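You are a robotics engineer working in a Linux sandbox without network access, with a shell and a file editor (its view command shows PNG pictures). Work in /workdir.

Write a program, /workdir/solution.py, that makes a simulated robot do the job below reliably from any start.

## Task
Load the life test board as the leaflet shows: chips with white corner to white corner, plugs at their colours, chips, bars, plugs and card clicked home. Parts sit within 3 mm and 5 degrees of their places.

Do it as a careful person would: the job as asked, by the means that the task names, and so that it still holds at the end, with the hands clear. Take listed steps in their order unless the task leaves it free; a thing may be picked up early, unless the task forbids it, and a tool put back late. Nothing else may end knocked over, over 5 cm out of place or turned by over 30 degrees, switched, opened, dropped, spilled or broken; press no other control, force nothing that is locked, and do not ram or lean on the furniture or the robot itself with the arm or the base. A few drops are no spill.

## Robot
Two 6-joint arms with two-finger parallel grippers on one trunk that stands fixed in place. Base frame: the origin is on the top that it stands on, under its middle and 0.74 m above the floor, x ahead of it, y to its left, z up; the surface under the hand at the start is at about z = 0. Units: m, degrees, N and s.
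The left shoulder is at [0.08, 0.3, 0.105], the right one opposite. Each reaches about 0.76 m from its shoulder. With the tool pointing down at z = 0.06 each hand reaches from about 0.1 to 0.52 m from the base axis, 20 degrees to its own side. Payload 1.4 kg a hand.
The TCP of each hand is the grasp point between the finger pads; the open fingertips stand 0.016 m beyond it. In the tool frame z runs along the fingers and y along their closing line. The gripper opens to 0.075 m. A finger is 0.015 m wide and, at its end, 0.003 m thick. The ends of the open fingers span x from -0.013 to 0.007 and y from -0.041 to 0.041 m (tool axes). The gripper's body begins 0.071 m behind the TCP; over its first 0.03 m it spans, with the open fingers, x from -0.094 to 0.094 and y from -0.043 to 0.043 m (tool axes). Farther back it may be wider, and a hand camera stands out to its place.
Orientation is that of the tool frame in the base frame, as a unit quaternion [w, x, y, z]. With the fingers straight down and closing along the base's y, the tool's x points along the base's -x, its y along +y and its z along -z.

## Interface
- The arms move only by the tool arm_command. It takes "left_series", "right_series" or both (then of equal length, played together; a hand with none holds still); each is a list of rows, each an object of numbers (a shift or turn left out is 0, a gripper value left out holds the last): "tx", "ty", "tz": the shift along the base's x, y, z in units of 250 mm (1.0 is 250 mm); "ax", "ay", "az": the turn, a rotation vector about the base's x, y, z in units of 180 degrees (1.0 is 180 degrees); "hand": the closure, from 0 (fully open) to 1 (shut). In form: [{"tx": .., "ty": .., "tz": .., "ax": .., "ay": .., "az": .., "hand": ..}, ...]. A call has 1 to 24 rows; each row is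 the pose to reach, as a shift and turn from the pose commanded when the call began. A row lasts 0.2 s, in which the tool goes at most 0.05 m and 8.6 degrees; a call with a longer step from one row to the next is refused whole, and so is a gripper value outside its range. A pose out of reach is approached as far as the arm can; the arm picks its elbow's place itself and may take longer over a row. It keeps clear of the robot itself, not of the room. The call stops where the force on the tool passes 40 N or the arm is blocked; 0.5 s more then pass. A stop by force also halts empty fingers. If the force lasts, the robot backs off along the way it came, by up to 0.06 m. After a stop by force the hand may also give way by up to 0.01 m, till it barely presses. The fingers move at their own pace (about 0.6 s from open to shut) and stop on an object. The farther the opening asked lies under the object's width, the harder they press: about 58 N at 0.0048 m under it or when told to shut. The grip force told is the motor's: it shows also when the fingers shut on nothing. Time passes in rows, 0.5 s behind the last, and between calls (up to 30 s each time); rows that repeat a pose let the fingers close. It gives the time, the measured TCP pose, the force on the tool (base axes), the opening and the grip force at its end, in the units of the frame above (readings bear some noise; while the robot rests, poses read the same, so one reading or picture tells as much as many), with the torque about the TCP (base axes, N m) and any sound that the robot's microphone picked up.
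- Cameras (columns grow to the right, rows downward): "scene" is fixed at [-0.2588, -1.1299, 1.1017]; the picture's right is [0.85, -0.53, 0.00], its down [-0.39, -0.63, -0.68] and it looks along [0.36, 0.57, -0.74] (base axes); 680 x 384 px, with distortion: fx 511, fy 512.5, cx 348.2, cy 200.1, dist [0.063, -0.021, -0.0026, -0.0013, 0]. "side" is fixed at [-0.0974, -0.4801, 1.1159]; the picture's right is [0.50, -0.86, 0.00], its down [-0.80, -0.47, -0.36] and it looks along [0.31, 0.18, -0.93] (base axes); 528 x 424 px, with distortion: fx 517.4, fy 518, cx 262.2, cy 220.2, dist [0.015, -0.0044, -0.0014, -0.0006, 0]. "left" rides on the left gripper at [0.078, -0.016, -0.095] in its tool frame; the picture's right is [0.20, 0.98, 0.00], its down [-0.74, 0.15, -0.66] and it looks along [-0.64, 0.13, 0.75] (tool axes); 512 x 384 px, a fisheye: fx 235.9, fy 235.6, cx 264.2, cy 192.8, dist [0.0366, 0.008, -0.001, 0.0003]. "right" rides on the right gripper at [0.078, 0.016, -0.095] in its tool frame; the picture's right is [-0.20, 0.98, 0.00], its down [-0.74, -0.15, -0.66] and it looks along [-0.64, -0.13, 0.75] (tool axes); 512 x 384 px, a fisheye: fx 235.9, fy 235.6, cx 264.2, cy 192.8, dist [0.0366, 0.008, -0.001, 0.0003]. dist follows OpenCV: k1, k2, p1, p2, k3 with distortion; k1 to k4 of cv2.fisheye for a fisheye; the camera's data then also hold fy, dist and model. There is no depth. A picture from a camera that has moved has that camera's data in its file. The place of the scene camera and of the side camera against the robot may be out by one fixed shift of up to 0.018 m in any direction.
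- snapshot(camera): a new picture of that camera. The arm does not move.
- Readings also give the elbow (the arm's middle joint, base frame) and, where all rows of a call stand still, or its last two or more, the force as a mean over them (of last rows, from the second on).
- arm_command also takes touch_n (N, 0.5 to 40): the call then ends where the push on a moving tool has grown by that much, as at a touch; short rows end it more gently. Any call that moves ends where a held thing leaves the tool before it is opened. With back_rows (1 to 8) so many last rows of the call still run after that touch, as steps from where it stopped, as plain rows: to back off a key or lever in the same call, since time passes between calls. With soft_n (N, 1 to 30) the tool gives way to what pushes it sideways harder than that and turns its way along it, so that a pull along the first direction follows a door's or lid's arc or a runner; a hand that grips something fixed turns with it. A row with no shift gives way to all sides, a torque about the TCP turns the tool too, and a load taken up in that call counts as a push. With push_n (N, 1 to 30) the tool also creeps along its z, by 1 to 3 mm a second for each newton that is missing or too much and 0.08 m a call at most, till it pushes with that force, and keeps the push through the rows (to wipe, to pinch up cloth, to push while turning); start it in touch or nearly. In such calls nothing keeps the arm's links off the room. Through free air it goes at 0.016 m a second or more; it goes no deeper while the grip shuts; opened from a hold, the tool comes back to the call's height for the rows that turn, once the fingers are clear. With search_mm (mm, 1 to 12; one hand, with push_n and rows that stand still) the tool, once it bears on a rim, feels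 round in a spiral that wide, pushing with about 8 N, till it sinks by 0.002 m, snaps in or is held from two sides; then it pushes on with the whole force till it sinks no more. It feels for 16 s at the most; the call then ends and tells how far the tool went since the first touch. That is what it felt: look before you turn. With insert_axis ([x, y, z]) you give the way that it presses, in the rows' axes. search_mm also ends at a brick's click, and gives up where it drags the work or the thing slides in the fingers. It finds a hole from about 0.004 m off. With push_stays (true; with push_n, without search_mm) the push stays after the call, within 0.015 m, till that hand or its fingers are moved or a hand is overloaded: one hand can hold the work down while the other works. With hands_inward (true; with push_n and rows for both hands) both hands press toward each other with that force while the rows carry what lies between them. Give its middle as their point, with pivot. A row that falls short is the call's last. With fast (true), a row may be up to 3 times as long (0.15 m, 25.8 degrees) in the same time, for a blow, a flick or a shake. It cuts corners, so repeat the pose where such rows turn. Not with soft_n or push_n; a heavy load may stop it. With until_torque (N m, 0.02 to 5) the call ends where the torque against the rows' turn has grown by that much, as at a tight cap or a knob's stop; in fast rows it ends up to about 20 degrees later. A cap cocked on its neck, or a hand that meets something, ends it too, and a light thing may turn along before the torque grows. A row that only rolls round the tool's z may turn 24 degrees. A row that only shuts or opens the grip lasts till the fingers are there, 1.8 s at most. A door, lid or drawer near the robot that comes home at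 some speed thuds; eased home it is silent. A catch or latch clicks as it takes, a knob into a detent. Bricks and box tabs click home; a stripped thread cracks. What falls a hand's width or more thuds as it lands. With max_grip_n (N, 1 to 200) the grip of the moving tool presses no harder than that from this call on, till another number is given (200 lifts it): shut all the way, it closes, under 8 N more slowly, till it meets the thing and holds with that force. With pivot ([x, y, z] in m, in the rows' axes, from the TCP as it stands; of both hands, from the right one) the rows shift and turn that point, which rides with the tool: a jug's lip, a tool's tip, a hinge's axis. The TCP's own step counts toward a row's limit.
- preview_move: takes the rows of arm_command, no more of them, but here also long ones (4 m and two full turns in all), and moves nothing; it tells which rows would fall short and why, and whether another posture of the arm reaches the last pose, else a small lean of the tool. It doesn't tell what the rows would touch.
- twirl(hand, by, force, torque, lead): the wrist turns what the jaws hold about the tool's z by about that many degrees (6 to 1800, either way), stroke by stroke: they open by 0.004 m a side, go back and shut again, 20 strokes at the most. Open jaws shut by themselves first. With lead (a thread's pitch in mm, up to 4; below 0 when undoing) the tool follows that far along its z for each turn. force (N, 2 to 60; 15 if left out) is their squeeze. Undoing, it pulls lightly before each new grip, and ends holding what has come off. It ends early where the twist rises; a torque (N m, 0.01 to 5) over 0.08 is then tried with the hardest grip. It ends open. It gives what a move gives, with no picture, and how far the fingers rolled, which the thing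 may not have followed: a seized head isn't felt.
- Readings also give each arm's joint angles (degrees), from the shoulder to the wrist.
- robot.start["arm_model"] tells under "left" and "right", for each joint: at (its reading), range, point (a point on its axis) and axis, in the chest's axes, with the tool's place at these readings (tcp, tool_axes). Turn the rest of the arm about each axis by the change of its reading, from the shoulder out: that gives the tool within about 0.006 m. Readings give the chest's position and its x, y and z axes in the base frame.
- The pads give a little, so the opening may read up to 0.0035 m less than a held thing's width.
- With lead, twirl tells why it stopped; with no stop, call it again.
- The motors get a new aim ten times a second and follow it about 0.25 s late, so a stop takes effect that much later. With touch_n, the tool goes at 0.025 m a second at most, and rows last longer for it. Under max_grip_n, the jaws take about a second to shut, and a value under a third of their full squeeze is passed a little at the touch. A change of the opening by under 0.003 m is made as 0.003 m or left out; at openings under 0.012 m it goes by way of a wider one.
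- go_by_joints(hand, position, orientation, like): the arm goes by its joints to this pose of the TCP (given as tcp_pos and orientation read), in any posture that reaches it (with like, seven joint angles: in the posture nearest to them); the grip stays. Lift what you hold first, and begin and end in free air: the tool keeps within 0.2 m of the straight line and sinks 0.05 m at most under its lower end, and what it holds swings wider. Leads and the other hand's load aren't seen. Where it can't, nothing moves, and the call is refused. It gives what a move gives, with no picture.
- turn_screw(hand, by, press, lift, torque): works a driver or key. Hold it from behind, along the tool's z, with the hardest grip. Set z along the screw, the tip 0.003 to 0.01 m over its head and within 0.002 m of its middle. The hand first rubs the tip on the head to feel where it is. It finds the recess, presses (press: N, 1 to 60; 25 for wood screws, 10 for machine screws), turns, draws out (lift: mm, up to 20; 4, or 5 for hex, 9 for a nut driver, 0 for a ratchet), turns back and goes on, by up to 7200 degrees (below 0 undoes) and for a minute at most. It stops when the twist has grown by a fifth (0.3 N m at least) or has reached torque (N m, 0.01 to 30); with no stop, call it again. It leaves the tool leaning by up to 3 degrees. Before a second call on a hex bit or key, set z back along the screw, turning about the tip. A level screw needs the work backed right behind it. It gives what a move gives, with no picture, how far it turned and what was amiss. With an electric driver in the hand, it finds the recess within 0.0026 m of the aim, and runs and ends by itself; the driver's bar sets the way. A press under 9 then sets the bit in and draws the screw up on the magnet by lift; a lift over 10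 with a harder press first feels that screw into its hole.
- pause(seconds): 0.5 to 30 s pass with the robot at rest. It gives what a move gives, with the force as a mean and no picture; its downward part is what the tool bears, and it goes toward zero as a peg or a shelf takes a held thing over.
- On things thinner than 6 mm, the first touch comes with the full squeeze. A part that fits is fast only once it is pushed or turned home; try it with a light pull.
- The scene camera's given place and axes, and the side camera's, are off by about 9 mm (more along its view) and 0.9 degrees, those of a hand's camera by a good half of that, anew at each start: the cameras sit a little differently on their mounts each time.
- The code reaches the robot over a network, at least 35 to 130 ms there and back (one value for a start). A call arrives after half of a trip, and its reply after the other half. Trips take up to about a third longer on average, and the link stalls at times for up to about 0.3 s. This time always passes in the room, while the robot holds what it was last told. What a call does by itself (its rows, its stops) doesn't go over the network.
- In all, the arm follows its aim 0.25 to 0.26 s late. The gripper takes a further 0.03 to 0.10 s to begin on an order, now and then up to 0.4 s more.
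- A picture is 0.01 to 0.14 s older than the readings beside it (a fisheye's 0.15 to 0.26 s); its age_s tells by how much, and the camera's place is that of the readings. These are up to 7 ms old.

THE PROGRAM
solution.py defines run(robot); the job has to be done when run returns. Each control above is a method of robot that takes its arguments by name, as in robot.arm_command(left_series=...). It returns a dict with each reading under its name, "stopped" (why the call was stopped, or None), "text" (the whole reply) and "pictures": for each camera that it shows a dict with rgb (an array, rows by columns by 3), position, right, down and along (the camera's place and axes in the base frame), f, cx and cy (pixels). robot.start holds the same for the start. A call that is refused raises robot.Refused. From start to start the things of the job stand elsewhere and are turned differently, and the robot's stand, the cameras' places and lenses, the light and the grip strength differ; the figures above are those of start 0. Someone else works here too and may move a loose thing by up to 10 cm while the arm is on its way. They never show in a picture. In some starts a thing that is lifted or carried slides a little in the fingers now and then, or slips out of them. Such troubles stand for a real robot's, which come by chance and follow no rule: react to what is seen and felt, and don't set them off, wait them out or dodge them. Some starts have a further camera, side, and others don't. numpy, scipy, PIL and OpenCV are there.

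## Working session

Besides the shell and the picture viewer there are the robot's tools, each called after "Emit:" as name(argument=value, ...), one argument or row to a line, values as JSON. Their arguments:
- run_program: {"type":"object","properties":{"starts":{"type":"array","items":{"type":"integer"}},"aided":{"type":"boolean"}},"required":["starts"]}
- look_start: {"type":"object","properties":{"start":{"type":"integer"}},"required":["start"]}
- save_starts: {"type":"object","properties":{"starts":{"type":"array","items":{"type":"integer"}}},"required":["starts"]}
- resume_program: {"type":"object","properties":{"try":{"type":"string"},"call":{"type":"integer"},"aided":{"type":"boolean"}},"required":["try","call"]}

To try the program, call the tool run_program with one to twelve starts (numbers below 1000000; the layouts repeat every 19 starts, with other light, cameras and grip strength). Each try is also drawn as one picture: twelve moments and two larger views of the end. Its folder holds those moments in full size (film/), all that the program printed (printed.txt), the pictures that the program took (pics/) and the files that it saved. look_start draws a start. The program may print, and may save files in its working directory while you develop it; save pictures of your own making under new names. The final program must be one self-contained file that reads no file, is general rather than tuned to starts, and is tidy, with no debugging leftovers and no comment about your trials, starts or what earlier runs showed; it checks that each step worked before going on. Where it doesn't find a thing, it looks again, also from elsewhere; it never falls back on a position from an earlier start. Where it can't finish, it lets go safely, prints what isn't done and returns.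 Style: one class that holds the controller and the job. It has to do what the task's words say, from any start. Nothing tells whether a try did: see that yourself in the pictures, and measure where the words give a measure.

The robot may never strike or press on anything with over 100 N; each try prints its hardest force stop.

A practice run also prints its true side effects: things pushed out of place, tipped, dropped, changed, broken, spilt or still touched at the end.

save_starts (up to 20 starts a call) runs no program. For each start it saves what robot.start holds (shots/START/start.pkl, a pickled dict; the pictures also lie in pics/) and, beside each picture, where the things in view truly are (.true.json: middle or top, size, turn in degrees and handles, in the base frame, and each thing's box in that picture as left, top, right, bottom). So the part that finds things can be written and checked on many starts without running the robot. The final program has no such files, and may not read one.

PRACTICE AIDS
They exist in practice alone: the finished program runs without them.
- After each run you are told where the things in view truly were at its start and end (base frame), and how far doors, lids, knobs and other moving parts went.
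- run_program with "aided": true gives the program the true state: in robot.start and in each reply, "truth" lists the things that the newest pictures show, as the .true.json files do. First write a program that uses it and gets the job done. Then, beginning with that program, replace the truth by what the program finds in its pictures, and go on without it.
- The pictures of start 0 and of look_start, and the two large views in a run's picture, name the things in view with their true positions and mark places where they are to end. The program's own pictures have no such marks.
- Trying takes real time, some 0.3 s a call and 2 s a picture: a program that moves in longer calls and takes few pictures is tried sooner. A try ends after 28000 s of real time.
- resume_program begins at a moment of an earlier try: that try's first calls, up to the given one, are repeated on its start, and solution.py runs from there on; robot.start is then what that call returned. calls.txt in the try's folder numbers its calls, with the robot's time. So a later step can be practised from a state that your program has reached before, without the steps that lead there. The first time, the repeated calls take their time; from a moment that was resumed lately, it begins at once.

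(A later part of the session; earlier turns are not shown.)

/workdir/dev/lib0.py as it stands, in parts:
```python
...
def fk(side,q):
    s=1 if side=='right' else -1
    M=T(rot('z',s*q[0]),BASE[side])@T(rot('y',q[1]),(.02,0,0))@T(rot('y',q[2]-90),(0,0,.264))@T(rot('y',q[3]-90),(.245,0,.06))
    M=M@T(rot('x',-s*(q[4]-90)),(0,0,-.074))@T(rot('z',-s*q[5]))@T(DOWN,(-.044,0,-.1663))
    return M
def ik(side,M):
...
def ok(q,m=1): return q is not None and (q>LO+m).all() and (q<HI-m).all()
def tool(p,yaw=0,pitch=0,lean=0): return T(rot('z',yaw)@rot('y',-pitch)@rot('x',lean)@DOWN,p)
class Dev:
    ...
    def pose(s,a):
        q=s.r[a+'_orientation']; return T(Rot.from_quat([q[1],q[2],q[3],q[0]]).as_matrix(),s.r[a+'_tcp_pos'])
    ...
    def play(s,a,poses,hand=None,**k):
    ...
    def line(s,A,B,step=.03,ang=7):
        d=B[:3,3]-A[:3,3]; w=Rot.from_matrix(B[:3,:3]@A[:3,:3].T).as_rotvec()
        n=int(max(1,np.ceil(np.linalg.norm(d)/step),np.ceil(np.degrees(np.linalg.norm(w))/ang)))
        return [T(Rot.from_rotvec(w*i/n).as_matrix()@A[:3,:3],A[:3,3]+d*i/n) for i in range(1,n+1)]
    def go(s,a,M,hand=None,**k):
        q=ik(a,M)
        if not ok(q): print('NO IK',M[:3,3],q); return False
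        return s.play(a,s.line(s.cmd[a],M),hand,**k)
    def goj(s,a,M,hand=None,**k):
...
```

View /workdir/tmp/a.png

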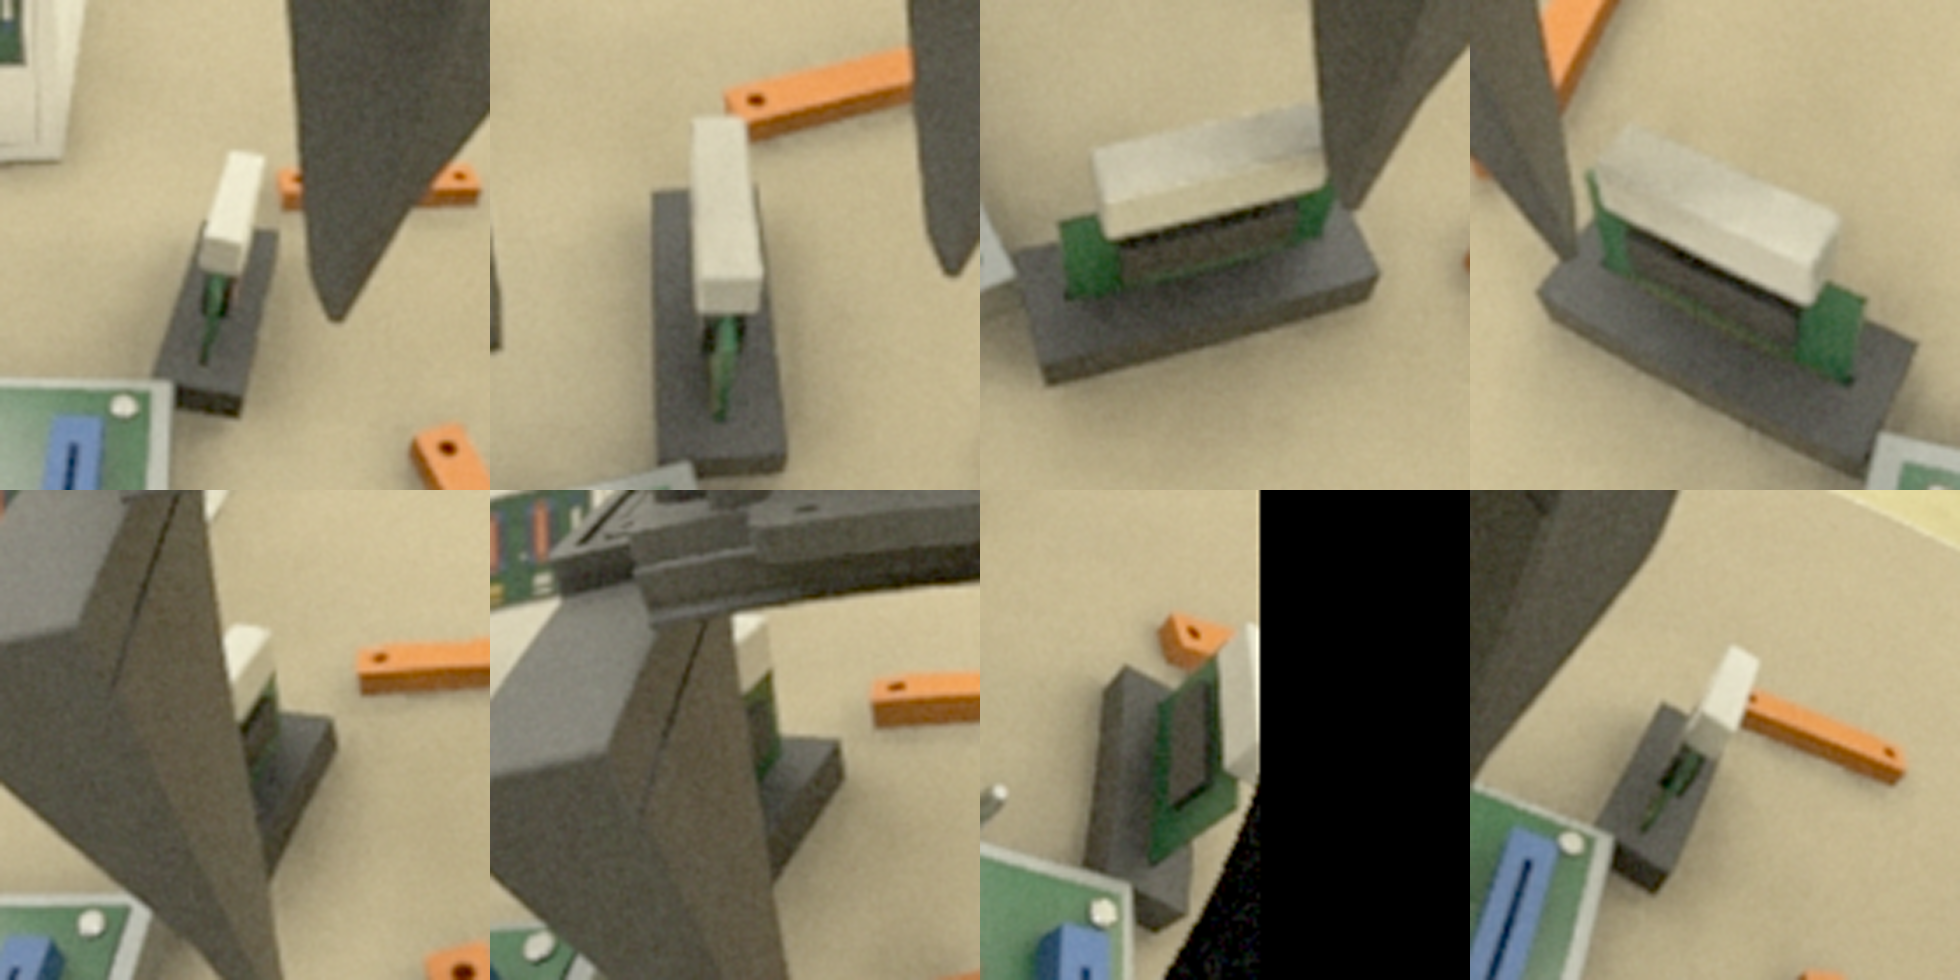

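```bash
cd /workdir && cat runs/006_start12/printed.txt | cut -c1-260 | head -32; python - <<'E'
import pickle,numpy as np
for s in (0,5,11,13,14,15):
    S=pickle.load(open(f'shots/{s}/start.pkl','rb'))
    print(s,S['chest position'],np.round(S['chest axes'],3).tolist(),S['left_tcp_pos'],S['right_tcp_pos'],S['left_joint angles'],S['right_joint angles'])
print([k for k in S]);print(S['arm_model']['right'])
E
```

```text
dq up [ 0.     -0.5615 -1.5041  2.0656  0.      0.    ]
A [ 1.02 -0.07  2.6   0.32 -0.5   0.08 -0.15  0.56  0.45] [0.47 0.48 0.91 0.09 0.15 0.25 0.22 0.11 0.14]
B [ 1.37 -1.09  2.56  0.18 -0.47  0.02 -0.31  0.41  0.35] [0.96 0.68 1.02 0.06 0.11 0.25 0.21 0.1  0.12]
dither [-0.86  0.36 -3.14  0.    0.1   0.62 -0.62  0.11 -0.02] [0.34 0.51 0.58 0.06 0.11 0.2  0.19 0.05 0.07]
hover cmd [ 300. -550.   30.] pos [ 300.3 -550.4   32.2] e [-0.31  0.48 -0.18  0.2  -0.77 -0.35] F [-0.3, -0.4, 0.4] [0.01, 0.03, -0.04] 64.5
down cmd [ 300. -550.   27.] pos [ 300.5 -550.7   30.2] e [-0.32  0.37  0.2  -0.17 -0.83 -0.46] F [0.1, -0.2, 0.7] [0.01, 0.02, -0.02] 65.2
down cmd [ 300. -550.   24.] pos [ 301.  -551.    27.5] e [-0.32  0.37  0.29 -0.16 -0.77 -0.35] F [-1.0, 0.6, 0.7] [0.03, 0.05, -0.05] 66.0
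down cmd [ 300. -550.   21.] pos [ 300.3 -550.3   23.7] e [-0.31  0.39  0.05 -0.1  -0.74 -0.34] F [-0.2, 0.4, 0.9] [-0.01, 0.01, -0.03] 66.8
down cmd [ 300. -550.   18.] pos [ 300.4 -550.3   21.2] e [-0.36  0.47  0.06 -0.12 -0.83 -0.39] F [-0.9, -0.1, 0.8] [0.0, 0.05, -0.06] 67.6
down cmd [ 300. -550.   15.] pos [ 300.8 -550.9   18.6] e [-0.31  0.44  0.21 -0.15 -0.77 -0.34] F [0.3, -0.4, 0.4] [-0.01, 0.03, 0.0] 68.4
down cmd [ 300. -550.   12.] pos [ 300.8 -550.9   16. ] e [-0.31  0.48  0.25 -0.23 -0.77 -0.34] F [-0.1, 2.6, 2.7] [-0.08, -0.02, 0.0] 69.2
down cmd [ 300. -550.    9.] pos [ 300.9 -551.    16.1] e [-0.31  0.68  0.69 -0.87 -0.77 -0.34] F [0.2, -1.8, 4.4] [0.01, -0.04, 0.01] 70.0
down cmd [ 300. -550.    6.] pos [ 300.7 -551.2   15.6] e [-0.27  0.87  0.99 -1.37 -0.77 -0.3 ] F [0.3, 0.3, 4.7] [-0.03, -0.03, 0.0] 70.8
down cmd [ 300. -550.    3.] pos [ 301.1 -550.9   15.5] e [-0.34  1.08  1.38 -1.96 -0.77 -0.37] F [-0.3, -0.8, 7.3] [0.01, -0.06, 0.0] 71.6
down cmd [ 300. -550.   -0.] pos [ 300.8 -551.1   15.5] e [-0.29  1.34  1.71 -2.54 -0.77 -0.32] F [0.7, 0.0, 10.0] [-0.04, -0.04, 0.02] 72.4
up cmd [ 300. -550.   30.] pos [ 298.3 -548.9   22.7] e [-0.23 -0.66 -0.89  0.91 -0.69 -0.38] F [-0.4, 0.3, -1.3] [0.0, 0.01, -0.03] 73.5
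STOP stopped in row 7 (right hand): the force on the tool changed by as much as was asked; the commanded pose now lies on the row's line, as far along as the tool got
touch cmd [ 300.  -550.9   16.4] pos [ 300.  -550.9   16.4] e [0. 0. 0. 0. 0. 0.] F [0.8, -0.2, 1.8] [0.01, 0.05, 0.0] 75.4
still cmd [ 300.  -550.9   16.4] pos [ 299.9 -550.6   16.7] e [-0.01 -0.07  0.15 -0.24  0.03 -0.01] F [2.2, -1.2, 0.3] [-0.03, 0.05, -0.05] 76.4
push5 cmd [ 300.  -550.9   16.4] pos [ 301.1 -552.    15.7] e [-0.01 -0.23  0.2   0.18 -0.03 -0.01] F [1.3, -1.3, 7.8] [0.04, 0.02, 0.0] 79.0
push15 cmd [ 300.  -550.9   16.4] pos [ 301.  -551.9   14.8] e [-0.02 -0.12 -0.16  0.59 -0.07 -0.02] F [2.7, -0.9, 14.4] [0.06, 0.08, 0.02] 81.5
push25 cmd [ 300.  -550.9   16.4] pos [ 300.7 -551.7   13.7] e [-0.    0.49 -1.25  1.74 -0.04  0.  ] F [1.1, -0.3, 22.5] [0.12, 0.15, 0.02] 84.2
['stopped', 'text', 't', 'left_tcp_pos', 'left_orientation', 'left_wrist_force', 'left_mean force', 'left_ft_torque', 'left_width', 'left_finger_force', 'left_joint angles', 'left_elbow', 'right_tcp_pos', 'right_orientation', 'right_wrist_force', 'right_mean f
left_tcp_pos: [0.3003, 0.2873, 0.1361]
left_orientation: [0.007, 0.008, 1.0, -0.008]
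left_wrist_force: [1.0, 0.0, -0.5]
left_mean force: [0.01, -0.02, -0.14]
left_ft_torque: [-0.01, -0.02, 0.0
up cmd [ 300. -550.   30.] pos [ 300.9 -551.5   14.8] e [-0.12 -0.21 -3.14  4.58 -0.42 -0.04] F [1.9, -0.6, 16.3] [0.05, 0.12, 0.0] 85.0
search cmd [ 300. -550.   30.] pos [ 302.2 -549.7   15.2] e [-0.51  0.13 -3.53  4.97 -0.77 -1.25] F [-1.6, 0.8, 7.1] [0.04, 0.0, 0.04] 101.8
t: 101.8
left_tcp_pos: [0.3003, 0.2873, 0.1361]
0 [-0.0, -0.0, 0.105] [[1.0, 0.0, 0.0], [0.0, 1.0, 0.0], [0.0, 0.0, 1.0]] [0.3985, 0.2936, 0.1045] [0.3941, -0.2951, 0.1249] [0.6, 25.0, 0.0, 78.8, 76.5, 89.3, 0.5] [0.5, 25.9, 0.0, 73.1, 83.1, 89.5, 0.6]
5 [0.0001, 0.0002, 0.1049] [[1.0, 0.0, 0.0], [0.0, 1.0, 0.0], [0.0, 0.0, 1.0]] [0.3976, 0.2942, 0.1154] [0.3986, -0.2938, 0.1203] [0.6, 25.1, 0.0, 76.2, 79.3, 89.4, 0.6] [0.6, 26.0, 0.0, 73.8, 81.4, 89.2, 0.5]
11 [0.0001, 0.0, 0.1051] [[1.0, 0.0, 0.0], [0.0, 1.0, 0.0], [0.0, 0.0, 1.0]] [0.3936, 0.2942, 0.1158] [0.3981, -0.2951, 0.1201] [0.5, 25.1, 0.0, 76.2, 80.2, 89.2, 0.7] [0.5, 26.2, 0.0, 73.7, 81.5, 89.6, 1.2]
13 [-0.0, -0.0001, 0.1052] [[1.0, 0.0, 0.0], [0.0, 1.0, 0.0], [0.0, 0.0, 1.0]] [0.3984, 0.2948, 0.116] [0.2443, -0.4903, 0.1197] [0.5, 25.0, 0.0, 76.1, 79.3, 89.4, 0.6] [-39.7, 6.0, 0.0, 99.6, 75.0, 90.1, -39.6]
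14 [-0.0, 0.0001, 0.1053] [[1.0, 0.0, 0.0], [0.0, 1.0, 0.0], [0.0, 0.0, 1.0]] [0.3075, 0.2953, 0.1182] [0.398, -0.2948, 0.1204] [0.6, 4.1, 0.0, 101.9, 73.9, 89.4, 0.6] [0.5, 25.9, 0.0, 73.9, 81.4, 89.3, 0.6]
15 [-0.0001, -0.0003, 0.1049] [[1.0, 0.0, 0.0], [0.0, 1.0, 0.0], [0.0, 0.0, 1.0]] [0.3053, 0.2956, 0.1335] [0.3977, -0.295, 0.1198] [0.5, 4.2, 0.0, 98.4, 77.9, 89.4, 0.7] [0.5, 26.1, 0.0, 73.8, 81.6, 89.5, 0.6]
['stopped', 'text', 't', 'left_tcp_pos', 'left_orientation', 'left_wrist_force', 'left_ft_torque', 'left_width', 'left_finger_force', 'left_joint angles', 'left_elbow', 'right_tcp_pos', 'right_orientation', 'right_wrist_force', 'right_ft_torque', 'right_width', 'right_finger_force', 'right_joint angles', 'right_elbow', 'chest position', 'chest axes', 'pictures', 'arm_model']
{'at': [0.54, 26.14, 0.0, 73.77, 81.57, 89.48, 0.59], 'range': [[-148.0, 173.0], [-88.0, 118.0], [0.0, 0.0], [2.0, 175.0], [-88.0, 88.0], [2.0, 178.0], [-118.0, 118.0]], 'point': [[0.06, -0.3, -0.0409], [0.08, -0.2998, 0.0], [0.08, -0.2998, 0.0], [0.1963, -0.2987, 0.237], [0.448, -0.2963, 0.254], [0.4855, -0.296, 0.179], [0.4451, -0.2961, 0.1447]], 'axis': [[0.0, 0.0, 1.0], [-0.0093, 1.0, 0.0], [0.0, 0.0, 0.0], [-0.0093, 1.0, 0.0], [-0.0093, 1.0, 0.0], [-0.9996, -0.0093, 0.0259], [-0.026, 0.0088, -0.9996]], 'slides': [False, False, False, False, False, False, False], 'tcp': [0.3977, -0.2949, 0.0149], 'tool_axes': [[-0.9997, 0.001, 0.026], [0.0012, 1.0, 0.0088], [-0.026, 0.0088, -0.9996]]}
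```

```bash
cd /workdir && cat > dev/e6.py <<'E'
def run(robot):
    d=Dev(robot)
    R='right';L='left'
    q=lambda a: ik(a,d.pose(a))
    d.go(R,tool((.30,-.29,.14)));d.go(L,tool((.30,.29,.14)))
    out=[]
    def gbj(M):
        w=Rot.from_matrix(M[:3,:3]).as_quat()
        t=d.r['t']
        d.r=robot.go_by_joints(hand=R,position=[float(x) for x in M[:3,3]],orientation=[float(x) for x in (w[3],*w[:3])])
        d.cmd[R]=M;print('gbj',d.r['t']-t,d.r['stopped'],(ik(R,M)-q(R)).round(2))
    M=tool((.26,-.33,.09),10,0)
    gbj(M);gbj(M)
    q0=ik(R,M)
    seq=list(np.arange(0,1.5,.15))+list(np.arange(1.5,-1.5,-.15))+list(np.arange(-1.5,1.51,.15))+list(np.arange(1.5,-1.5,-.5))+list(np.arange(-1.5,1.51,.5))
    for a in seq:
        c=q0+a*np.array([.7,1,1,1,1,1]);d.play(R,[fk(R,c)]);out.append((c-q0,q(R)-q0,np.delete(d.r['right_joint angles'],2)-q0))
    for k in range(3):
        d.r=robot.pause(seconds=2);out.append((c-q0,q(R)-q0,np.delete(d.r['right_joint angles'],2)-q0))
    for k in range(4):
        d.play(R,[fk(R,c)]);out.append((c-q0,q(R)-q0,np.delete(d.r['right_joint angles'],2)-q0))
    pickle.dump(out,open('ramp.pkl','wb'))
    for pitch in (-25,-35,-45,-55):
        a=-68;rr=.36
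        p=np.array([.06+rr*np.cos(np.radians(a)),-.3+rr*np.sin(np.radians(a)),.08])
        M=tool(p,a+90,pitch,0);M2=M.copy();M2[2,3]=0.0
        if not(ok(ik(R,M)) and ok(ik(R,M2))): print('skip',pitch,ik(R,M),ik(R,M2));continue
        d.goj(R,M,hand=.65)
        d.play(R,d.line(M,M2,.004),touch_n=4)
        P=d.pose(R)
        print(pitch,'z',P[2,3].round(4),'down in tool',(-P[2,:3]).round(3),d.r['right_wrist_force'],d.r['right_ft_torque'])
        d.go(R,M)
E
cat dev/lib0.py dev/e6.py > solution.py
```

```text
(no output)
```

Emit:
run_program(
  starts=[12,31],
)

```text
start 12: the program ran to its end; ended at 92 s after 87 calls; force stops 0; side effects: none; picture: runs/008_start12/film.png
truly, at the start (base frame, m): heat sink middle [0.389, 0.351, 0.013], turned -115.0 degrees; heat sink middle [0.331, 0.156, 0.013], turned 128.0 degrees; heat sink middle [0.367, 0.014, 0.013], turned -8.0 degrees; ceramic chip middle [0.217, 0.297, 0.017], turned -94.0 degrees; clamp bar middle [0.264, -0.304, 0.006], turned -73.0 degrees; red load plug middle [0.373, -0.398, 0.007], turned -171.0 degrees; ceramic chip middle [0.212, 0.222, 0.017], turned -94.0 degrees; clamp bar middle [0.431, -0.294, 0.006], turned -176.0 degrees; yellow load plug middle [0.002, -0.191, 0.007], turned -109.0 degrees; ceramic chip middle [0.208, 0.148, 0.017], turned -94.0 degrees; clamp bar middle [0.231, -0.474, 0.006], turned 164.0 degrees; white load plug middle [0.137, -0.232, 0.007], turned 147.0 degrees; pattern card middle [0.357, -0.227, 0.032], turned -102.0 degrees; card block middle [0.358, -0.226, 0.007], turned -102.0 degrees; chip stand middle [0.212, 0.222, 0.006], turned -94.0 degrees; plug carrier middle [0.18, -0.335, 0.005], turned -90.0 degrees
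truly, at the end (base frame, m): heat sink middle [0.389, 0.351, 0.013], turned -115.0 degrees; heat sink middle [0.331, 0.156, 0.013], turned 128.0 degrees; heat sink middle [0.367, 0.014, 0.013], turned -8.0 degrees; ceramic chip middle [0.217, 0.297, 0.017], turned -94.0 degrees; clamp bar middle [0.264, -0.304, 0.006], turned -73.0 degrees; red load plug middle [0.373, -0.398, 0.007], turned -171.0 degrees; ceramic chip middle [0.212, 0.222, 0.017], turned -94.0 degrees; clamp bar middle [0.431, -0.294, 0.006], turned -176.0 degrees; yellow load plug middle [0.002, -0.191, 0.007], turned -109.0 degrees; ceramic chip middle [0.208, 0.148, 0.017], turned -94.0 degrees; clamp bar middle [0.231, -0.474, 0.006], turned 164.0 degrees; white load plug middle [0.137, -0.232, 0.007], turned 147.0 degrees; pattern card middle [0.357, -0.227, 0.032], turned -102.0 degrees; chip stand middle [0.212, 0.222, 0.006], turned -94.0 degrees; plug carrier middle [0.18, -0.335, 0.005], turned -90.0 degrees; board leaflet middle [0.539, 0.056, 0.133], turned -88.0 degrees
gbj 1.0 None [-0.31 -0.35  0.44 -0.35  0.19 -0.56]
gbj 0.7999999999999998 None [-0.28 -0.31  0.4  -0.36  0.19 -0.53]
STOP stopped in row 18 (right hand): the force on the tool changed by as much as was asked; the commanded pose now lies on the row's line, as far along as the tool got
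-25 z 0.0209 down in tool [-0.41   0.009  0.912] [0.6, 0.5, 0.5] [0.05, -0.02, -0.02]
STOP stopped in row 18 (right hand): the force on the tool changed by as much as was asked; the commanded pose now lies on the row's line, as far along as the tool got
-35 z 0.0224 down in tool [-0.578 -0.012  0.816] [-0.1, -0.3, -1.0] [-0.04, 0.03, -0.04]
STOP stopped in row 15 (right hand): the force on the tool changed by as much as was asked; the commanded pose now lies on the row's line, as far along as the tool got
-45 z 0.0318 down in tool [-0.705  0.007  0.709] [-0.2, 1.6, 0.6] [0.0, -0.04, 0.0]
STOP stopped in row 11 (right hand): the force on the tool changed by as much as was asked; the commanded pose now lies on the row's line, as far along as the tool got
-55 z 0.0509 down in tool [-0.821 -0.008  0.57 ] [-0.6, -0.4, -0.1] [0.0, 0.06, 0.05]

start 31: the program ran to its end; ended at 91 s after 87 calls; force stops 0; side effects: none; picture: runs/008_start31/film.png
truly, at the start (base frame, m): heat sink middle [0.389, 0.351, 0.013], turned -115.0 degrees; heat sink middle [0.331, 0.156, 0.013], turned 128.0 degrees; heat sink middle [0.367, 0.014, 0.013], turned -8.0 degrees; ceramic chip middle [0.217, 0.297, 0.017], turned -94.0 degrees; clamp bar middle [0.264, -0.304, 0.006], turned -73.0 degrees; red load plug middle [0.373, -0.398, 0.007], turned -171.0 degrees; ceramic chip middle [0.212, 0.222, 0.017], turned -94.0 degrees; clamp bar middle [0.431, -0.294, 0.006], turned -176.0 degrees; yellow load plug middle [0.002, -0.191, 0.007], turned -109.0 degrees; ceramic chip middle [0.208, 0.148, 0.017], turned -94.0 degrees; clamp bar middle [0.231, -0.474, 0.006], turned 164.0 degrees; white load plug middle [0.137, -0.232, 0.007], turned 147.0 degrees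; pattern card middle [0.357, -0.227, 0.032], turned -102.0 degrees; card block middle [0.358, -0.226, 0.007], turned -102.0 degrees; chip stand middle [0.212, 0.222, 0.006], turned -94.0 degrees; plug carrier middle [0.18, -0.335, 0.005], turned -90.0 degrees
truly, at the end (base frame, m): heat sink middle [0.389, 0.351, 0.013], turned -115.0 degrees; heat sink middle [0.331, 0.156, 0.013], turned 128.0 degrees; heat sink middle [0.367, 0.014, 0.013], turned -8.0 degrees; ceramic chip middle [0.217, 0.297, 0.017], turned -94.0 degrees; clamp bar middle [0.264, -0.304, 0.006], turned -73.0 degrees; red load plug middle [0.373, -0.398, 0.007], turned -171.0 degrees; ceramic chip middle [0.212, 0.222, 0.017], turned -94.0 degrees; clamp bar middle [0.431, -0.294, 0.006], turned -176.0 degrees; yellow load plug middle [0.002, -0.191, 0.007], turned -109.0 degrees; ceramic chip middle [0.208, 0.148, 0.017], turned -94.0 degrees; clamp bar middle [0.231, -0.474, 0.006], turned 164.0 degrees; white load plug middle [0.137, -0.232, 0.007], turned 147.0 degrees; pattern card middle [0.357, -0.227, 0.032], turned -102.0 degrees; chip stand middle [0.212, 0.222, 0.006], turned -94.0 degrees; plug carrier middle [0.18, -0.335, 0.005], turned -90.0 degrees; board leaflet middle [0.539, 0.056, 0.133], turned -88.0 degrees
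gbj 1.0 None [-0.21 -0.55  0.51 -0.47  0.26 -0.34]
gbj 0.7999999999999998 None [-0.21 -0.58  0.47 -0.52  0.24 -0.34]
STOP stopped in row 19 (right hand): the force on the tool changed by as much as was asked; the commanded pose now lies on the row's line, as far along as the tool got
-25 z 0.0209 down in tool [-0.412  0.008  0.911] [-0.5, -0.7, 0.0] [0.03, -0.03, 0.0]
STOP stopped in row 18 (right hand): the force on the tool changed by as much as was asked; the commanded pose now lies on the row's line, as far along as the tool got
-35 z 0.0212 down in tool [-0.563  0.003  0.827] [-0.4, 0.4, -0.4] [-0.01, 0.0, 0.0]
STOP stopped in row 15 (right hand): the force on the tool changed by as much as was asked; the commanded pose now lies on the row's line, as far along as the tool got
-45 z 0.0319 down in tool [-0.707 -0.001  0.707] [-1.1, 1.0, 1.9] [0.1, -0.21, 0.0]
STOP stopped in row 11 (right hand): the force on the tool changed by as much as was asked; the commanded pose now lies on the row's line, as far along as the tool got
-55 z 0.0501 down in tool [-0.82   0.003  0.572] [-1.1, 0.1, 0.7] [0.1, -0.19, 0.01]
```

```bash
cd /workdir && cat > tmp/t.py <<'E'
import pickle,numpy as np,cv2
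rows=[]
for s in(12,31):
    O=np.array(pickle.load(open(f'runs/008_start{s}/ramp.pkl','rb')))
    ims=[]
    for j in range(6):
        im=np.full((420,320,3),255,np.uint8)
        c,r=O[:,0,j],O[:,1,j]
        cv2.line(im,(0,210),(320,210),(200,200,200));cv2.line(im,(160,0),(160,420),(200,200,200))
        P=np.c_[160+c*95,210-r*130].astype(int)
        for k in range(len(P)-1):
            col=(255,0,0) if k<51 else (0,0,255) if k<64 else (0,160,0)
            cv2.line(im,tuple(P[k]),tuple(P[k+1]),col,1,cv2.LINE_AA);cv2.circle(im,tuple(P[k]),2,col,-1)
        ims.append(im)
    rows.append(np.hstack(ims))
    np.set_printoptions(precision=2,suppress=True)
    print(O[-8:,1])
cv2.imwrite('tmp/a.png',np.vstack(rows))
E
python tmp/t.py
```

```text
[[0.79 1.18 1.06 0.89 0.74 1.16]
 [0.8  1.29 0.98 0.97 0.76 1.18]
 [0.8  1.29 0.98 0.97 0.76 1.18]
 [0.8  1.29 0.98 0.97 0.76 1.18]
 [0.8  1.29 0.98 0.97 0.76 1.18]
 [0.8  1.29 0.98 0.97 0.76 1.18]
 [0.8  1.29 0.98 0.97 0.76 1.18]
 [0.8  1.29 0.98 0.97 0.76 1.18]]
[[0.85 1.24 0.91 0.94 0.97 1.01]
 [0.9  1.28 0.88 0.94 0.97 1.06]
 [0.9  1.26 0.9  0.94 0.97 1.06]
 [0.9  1.26 0.9  0.94 0.97 1.06]
 [0.9  1.26 0.9  0.94 0.97 1.06]
 [0.9  1.26 0.9  0.94 0.97 1.06]
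 [0.9  1.26 0.9  0.94 0.97 1.06]
 [0.9  1.26 0.9  0.94 0.97 1.06]]
```

View /workdir/tmp/a.png

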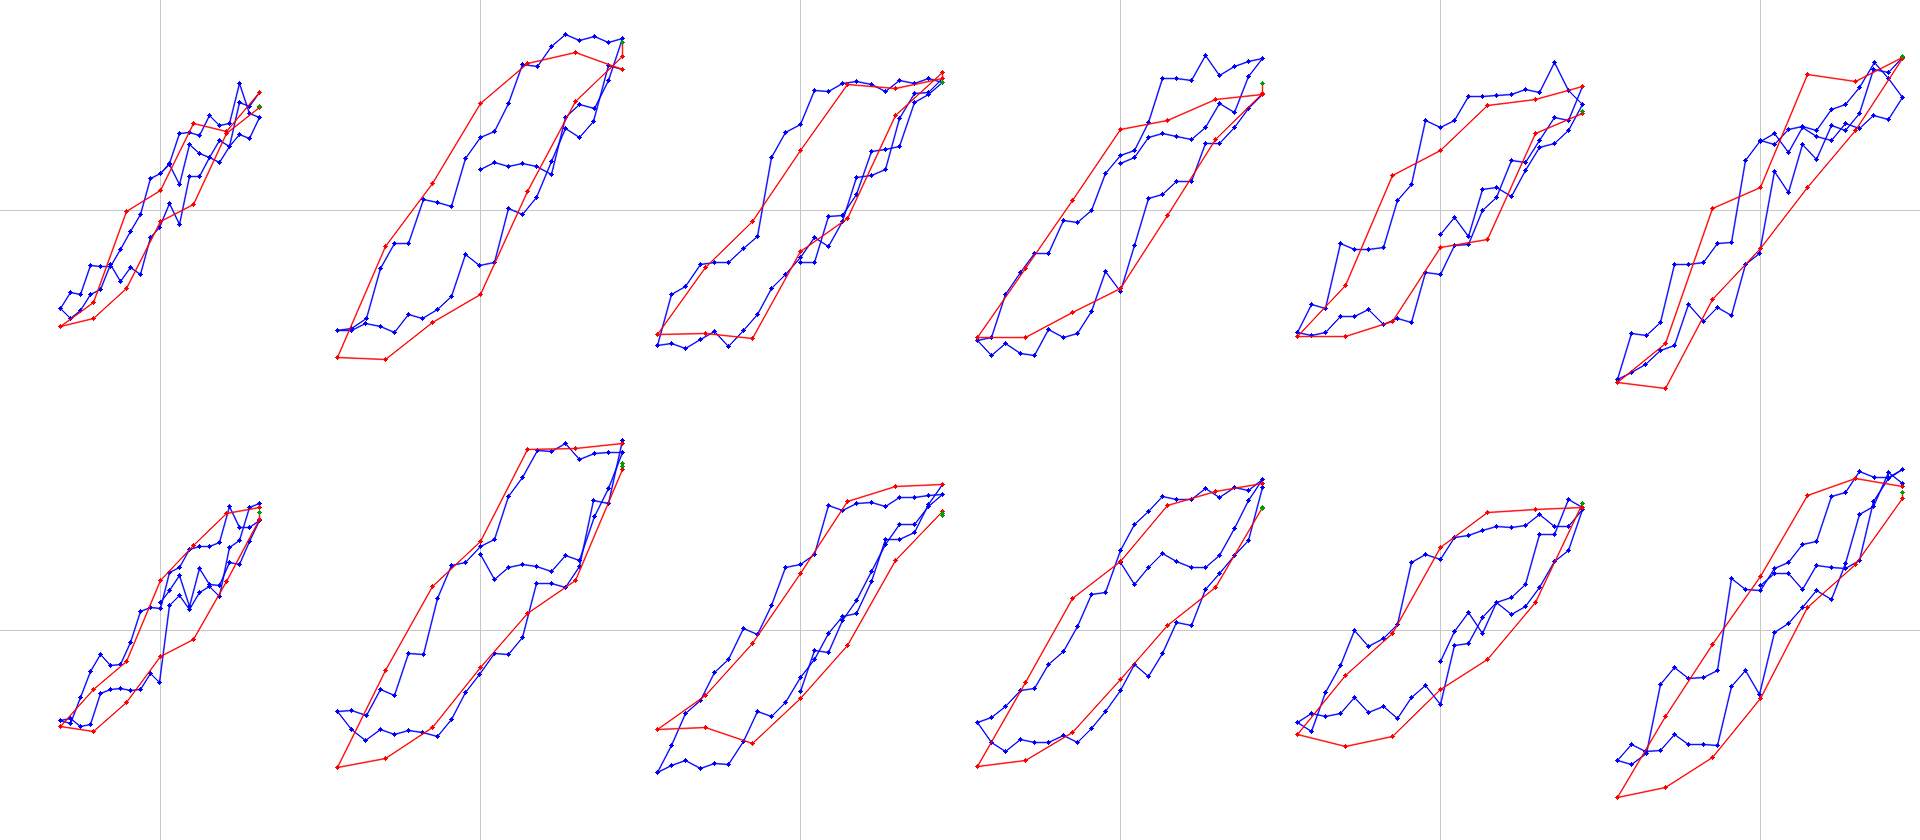

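```bash
cd /workdir && sed -i 's/c,r=O\[:,0,j\],O\[:,1,j\]/c,r=O[:,0,j],O[:,2,j]/; s/print(O\[-8:,1\])/print((O[:,1]-O[:,2]).std(0));print(O[28:52,2].T)/' tmp/t.py && python tmp/t.py
```

```text
[0.05 0.06 0.05 0.04 0.05 0.08]
[[-0.65 -0.65 -0.75 -0.85 -0.75 -0.75 -0.65 -0.45 -0.55 -0.45 -0.45 -0.25
  -0.15 -0.05 -0.05  0.25  0.25  0.45  0.45  0.55  0.85  0.75  0.85  0.85]
 [-0.75 -0.85 -0.85 -0.85 -0.85 -0.85 -0.85 -0.85 -0.85 -0.65 -0.65 -0.45
  -0.45 -0.35 -0.05 -0.05  0.05  0.25  0.65  0.65  0.75  1.15  1.15  1.15]
 [-0.56 -0.76 -1.06 -1.06 -1.06 -1.06 -0.96 -0.96 -0.96 -0.86 -0.56 -0.46
  -0.36 -0.26 -0.26 -0.06  0.24  0.34  0.34  0.64  0.84  0.84  0.94  0.94]
 [-0.69 -0.89 -0.99 -1.09 -0.99 -0.99 -1.09 -0.99 -0.99 -0.89 -0.79 -0.49
  -0.59 -0.29  0.01  0.11  0.21  0.21  0.51  0.51  0.61  0.81  0.91  0.91]
 [-0.7  -0.7  -0.9  -1.   -0.9  -0.9  -0.9  -0.9  -0.9  -0.8  -0.8  -0.5
  -0.5  -0.4  -0.2   0.    0.2   0.4   0.4   0.6   0.8   0.7   0.9   0.9 ]
 [-0.85 -0.95 -1.25 -1.25 -1.15 -1.15 -1.15 -0.75 -0.85 -0.75 -0.85 -0.45
  -0.35  0.15  0.15  0.45  0.45  0.75  0.65  0.85  1.05  0.95  1.15  1.15]]
[0.05 0.05 0.05 0.04 0.05 0.06]
[[-0.55 -0.65 -0.75 -0.75 -0.75 -0.75 -0.55 -0.45 -0.45 -0.45 -0.45 -0.35
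  -0.35  0.15  0.15  0.15  0.25  0.25  0.25  0.65  0.65  0.95  0.95  0.95]
 [-0.65 -0.65 -0.65 -0.75 -0.85 -0.85 -0.85 -0.75 -0.75 -0.75 -0.65 -0.35
  -0.35 -0.25 -0.25 -0.05  0.35  0.35  0.35  0.45  0.95  1.05  1.45  1.45]
 [-0.66 -0.86 -1.06 -1.06 -1.06 -1.06 -1.06 -0.96 -0.76 -0.66 -0.66 -0.66
  -0.36 -0.26 -0.06  0.14  0.14  0.44  0.64  0.74  0.74  0.94  1.14  1.14]
 [-0.59 -0.69 -0.79 -0.89 -0.89 -0.89 -0.89 -0.89 -0.89 -0.79 -0.79 -0.59
  -0.49 -0.29 -0.39 -0.19  0.11  0.01  0.31  0.41  0.61  0.71  1.11  1.11]
 [-0.6  -0.7  -0.7  -0.7  -0.7  -0.7  -0.6  -0.7  -0.6  -0.6  -0.5  -0.5
  -0.5  -0.1  -0.2   0.1   0.2   0.2   0.4   0.7   0.7   1.    0.9   0.9 ]
 [-0.95 -0.95 -0.95 -0.95 -0.95 -0.95 -0.85 -0.85 -0.85 -0.85 -0.45 -0.35
  -0.45 -0.05 -0.05  0.15  0.25  0.25  0.65  0.85  0.95  1.15  1.15  1.15]]
```

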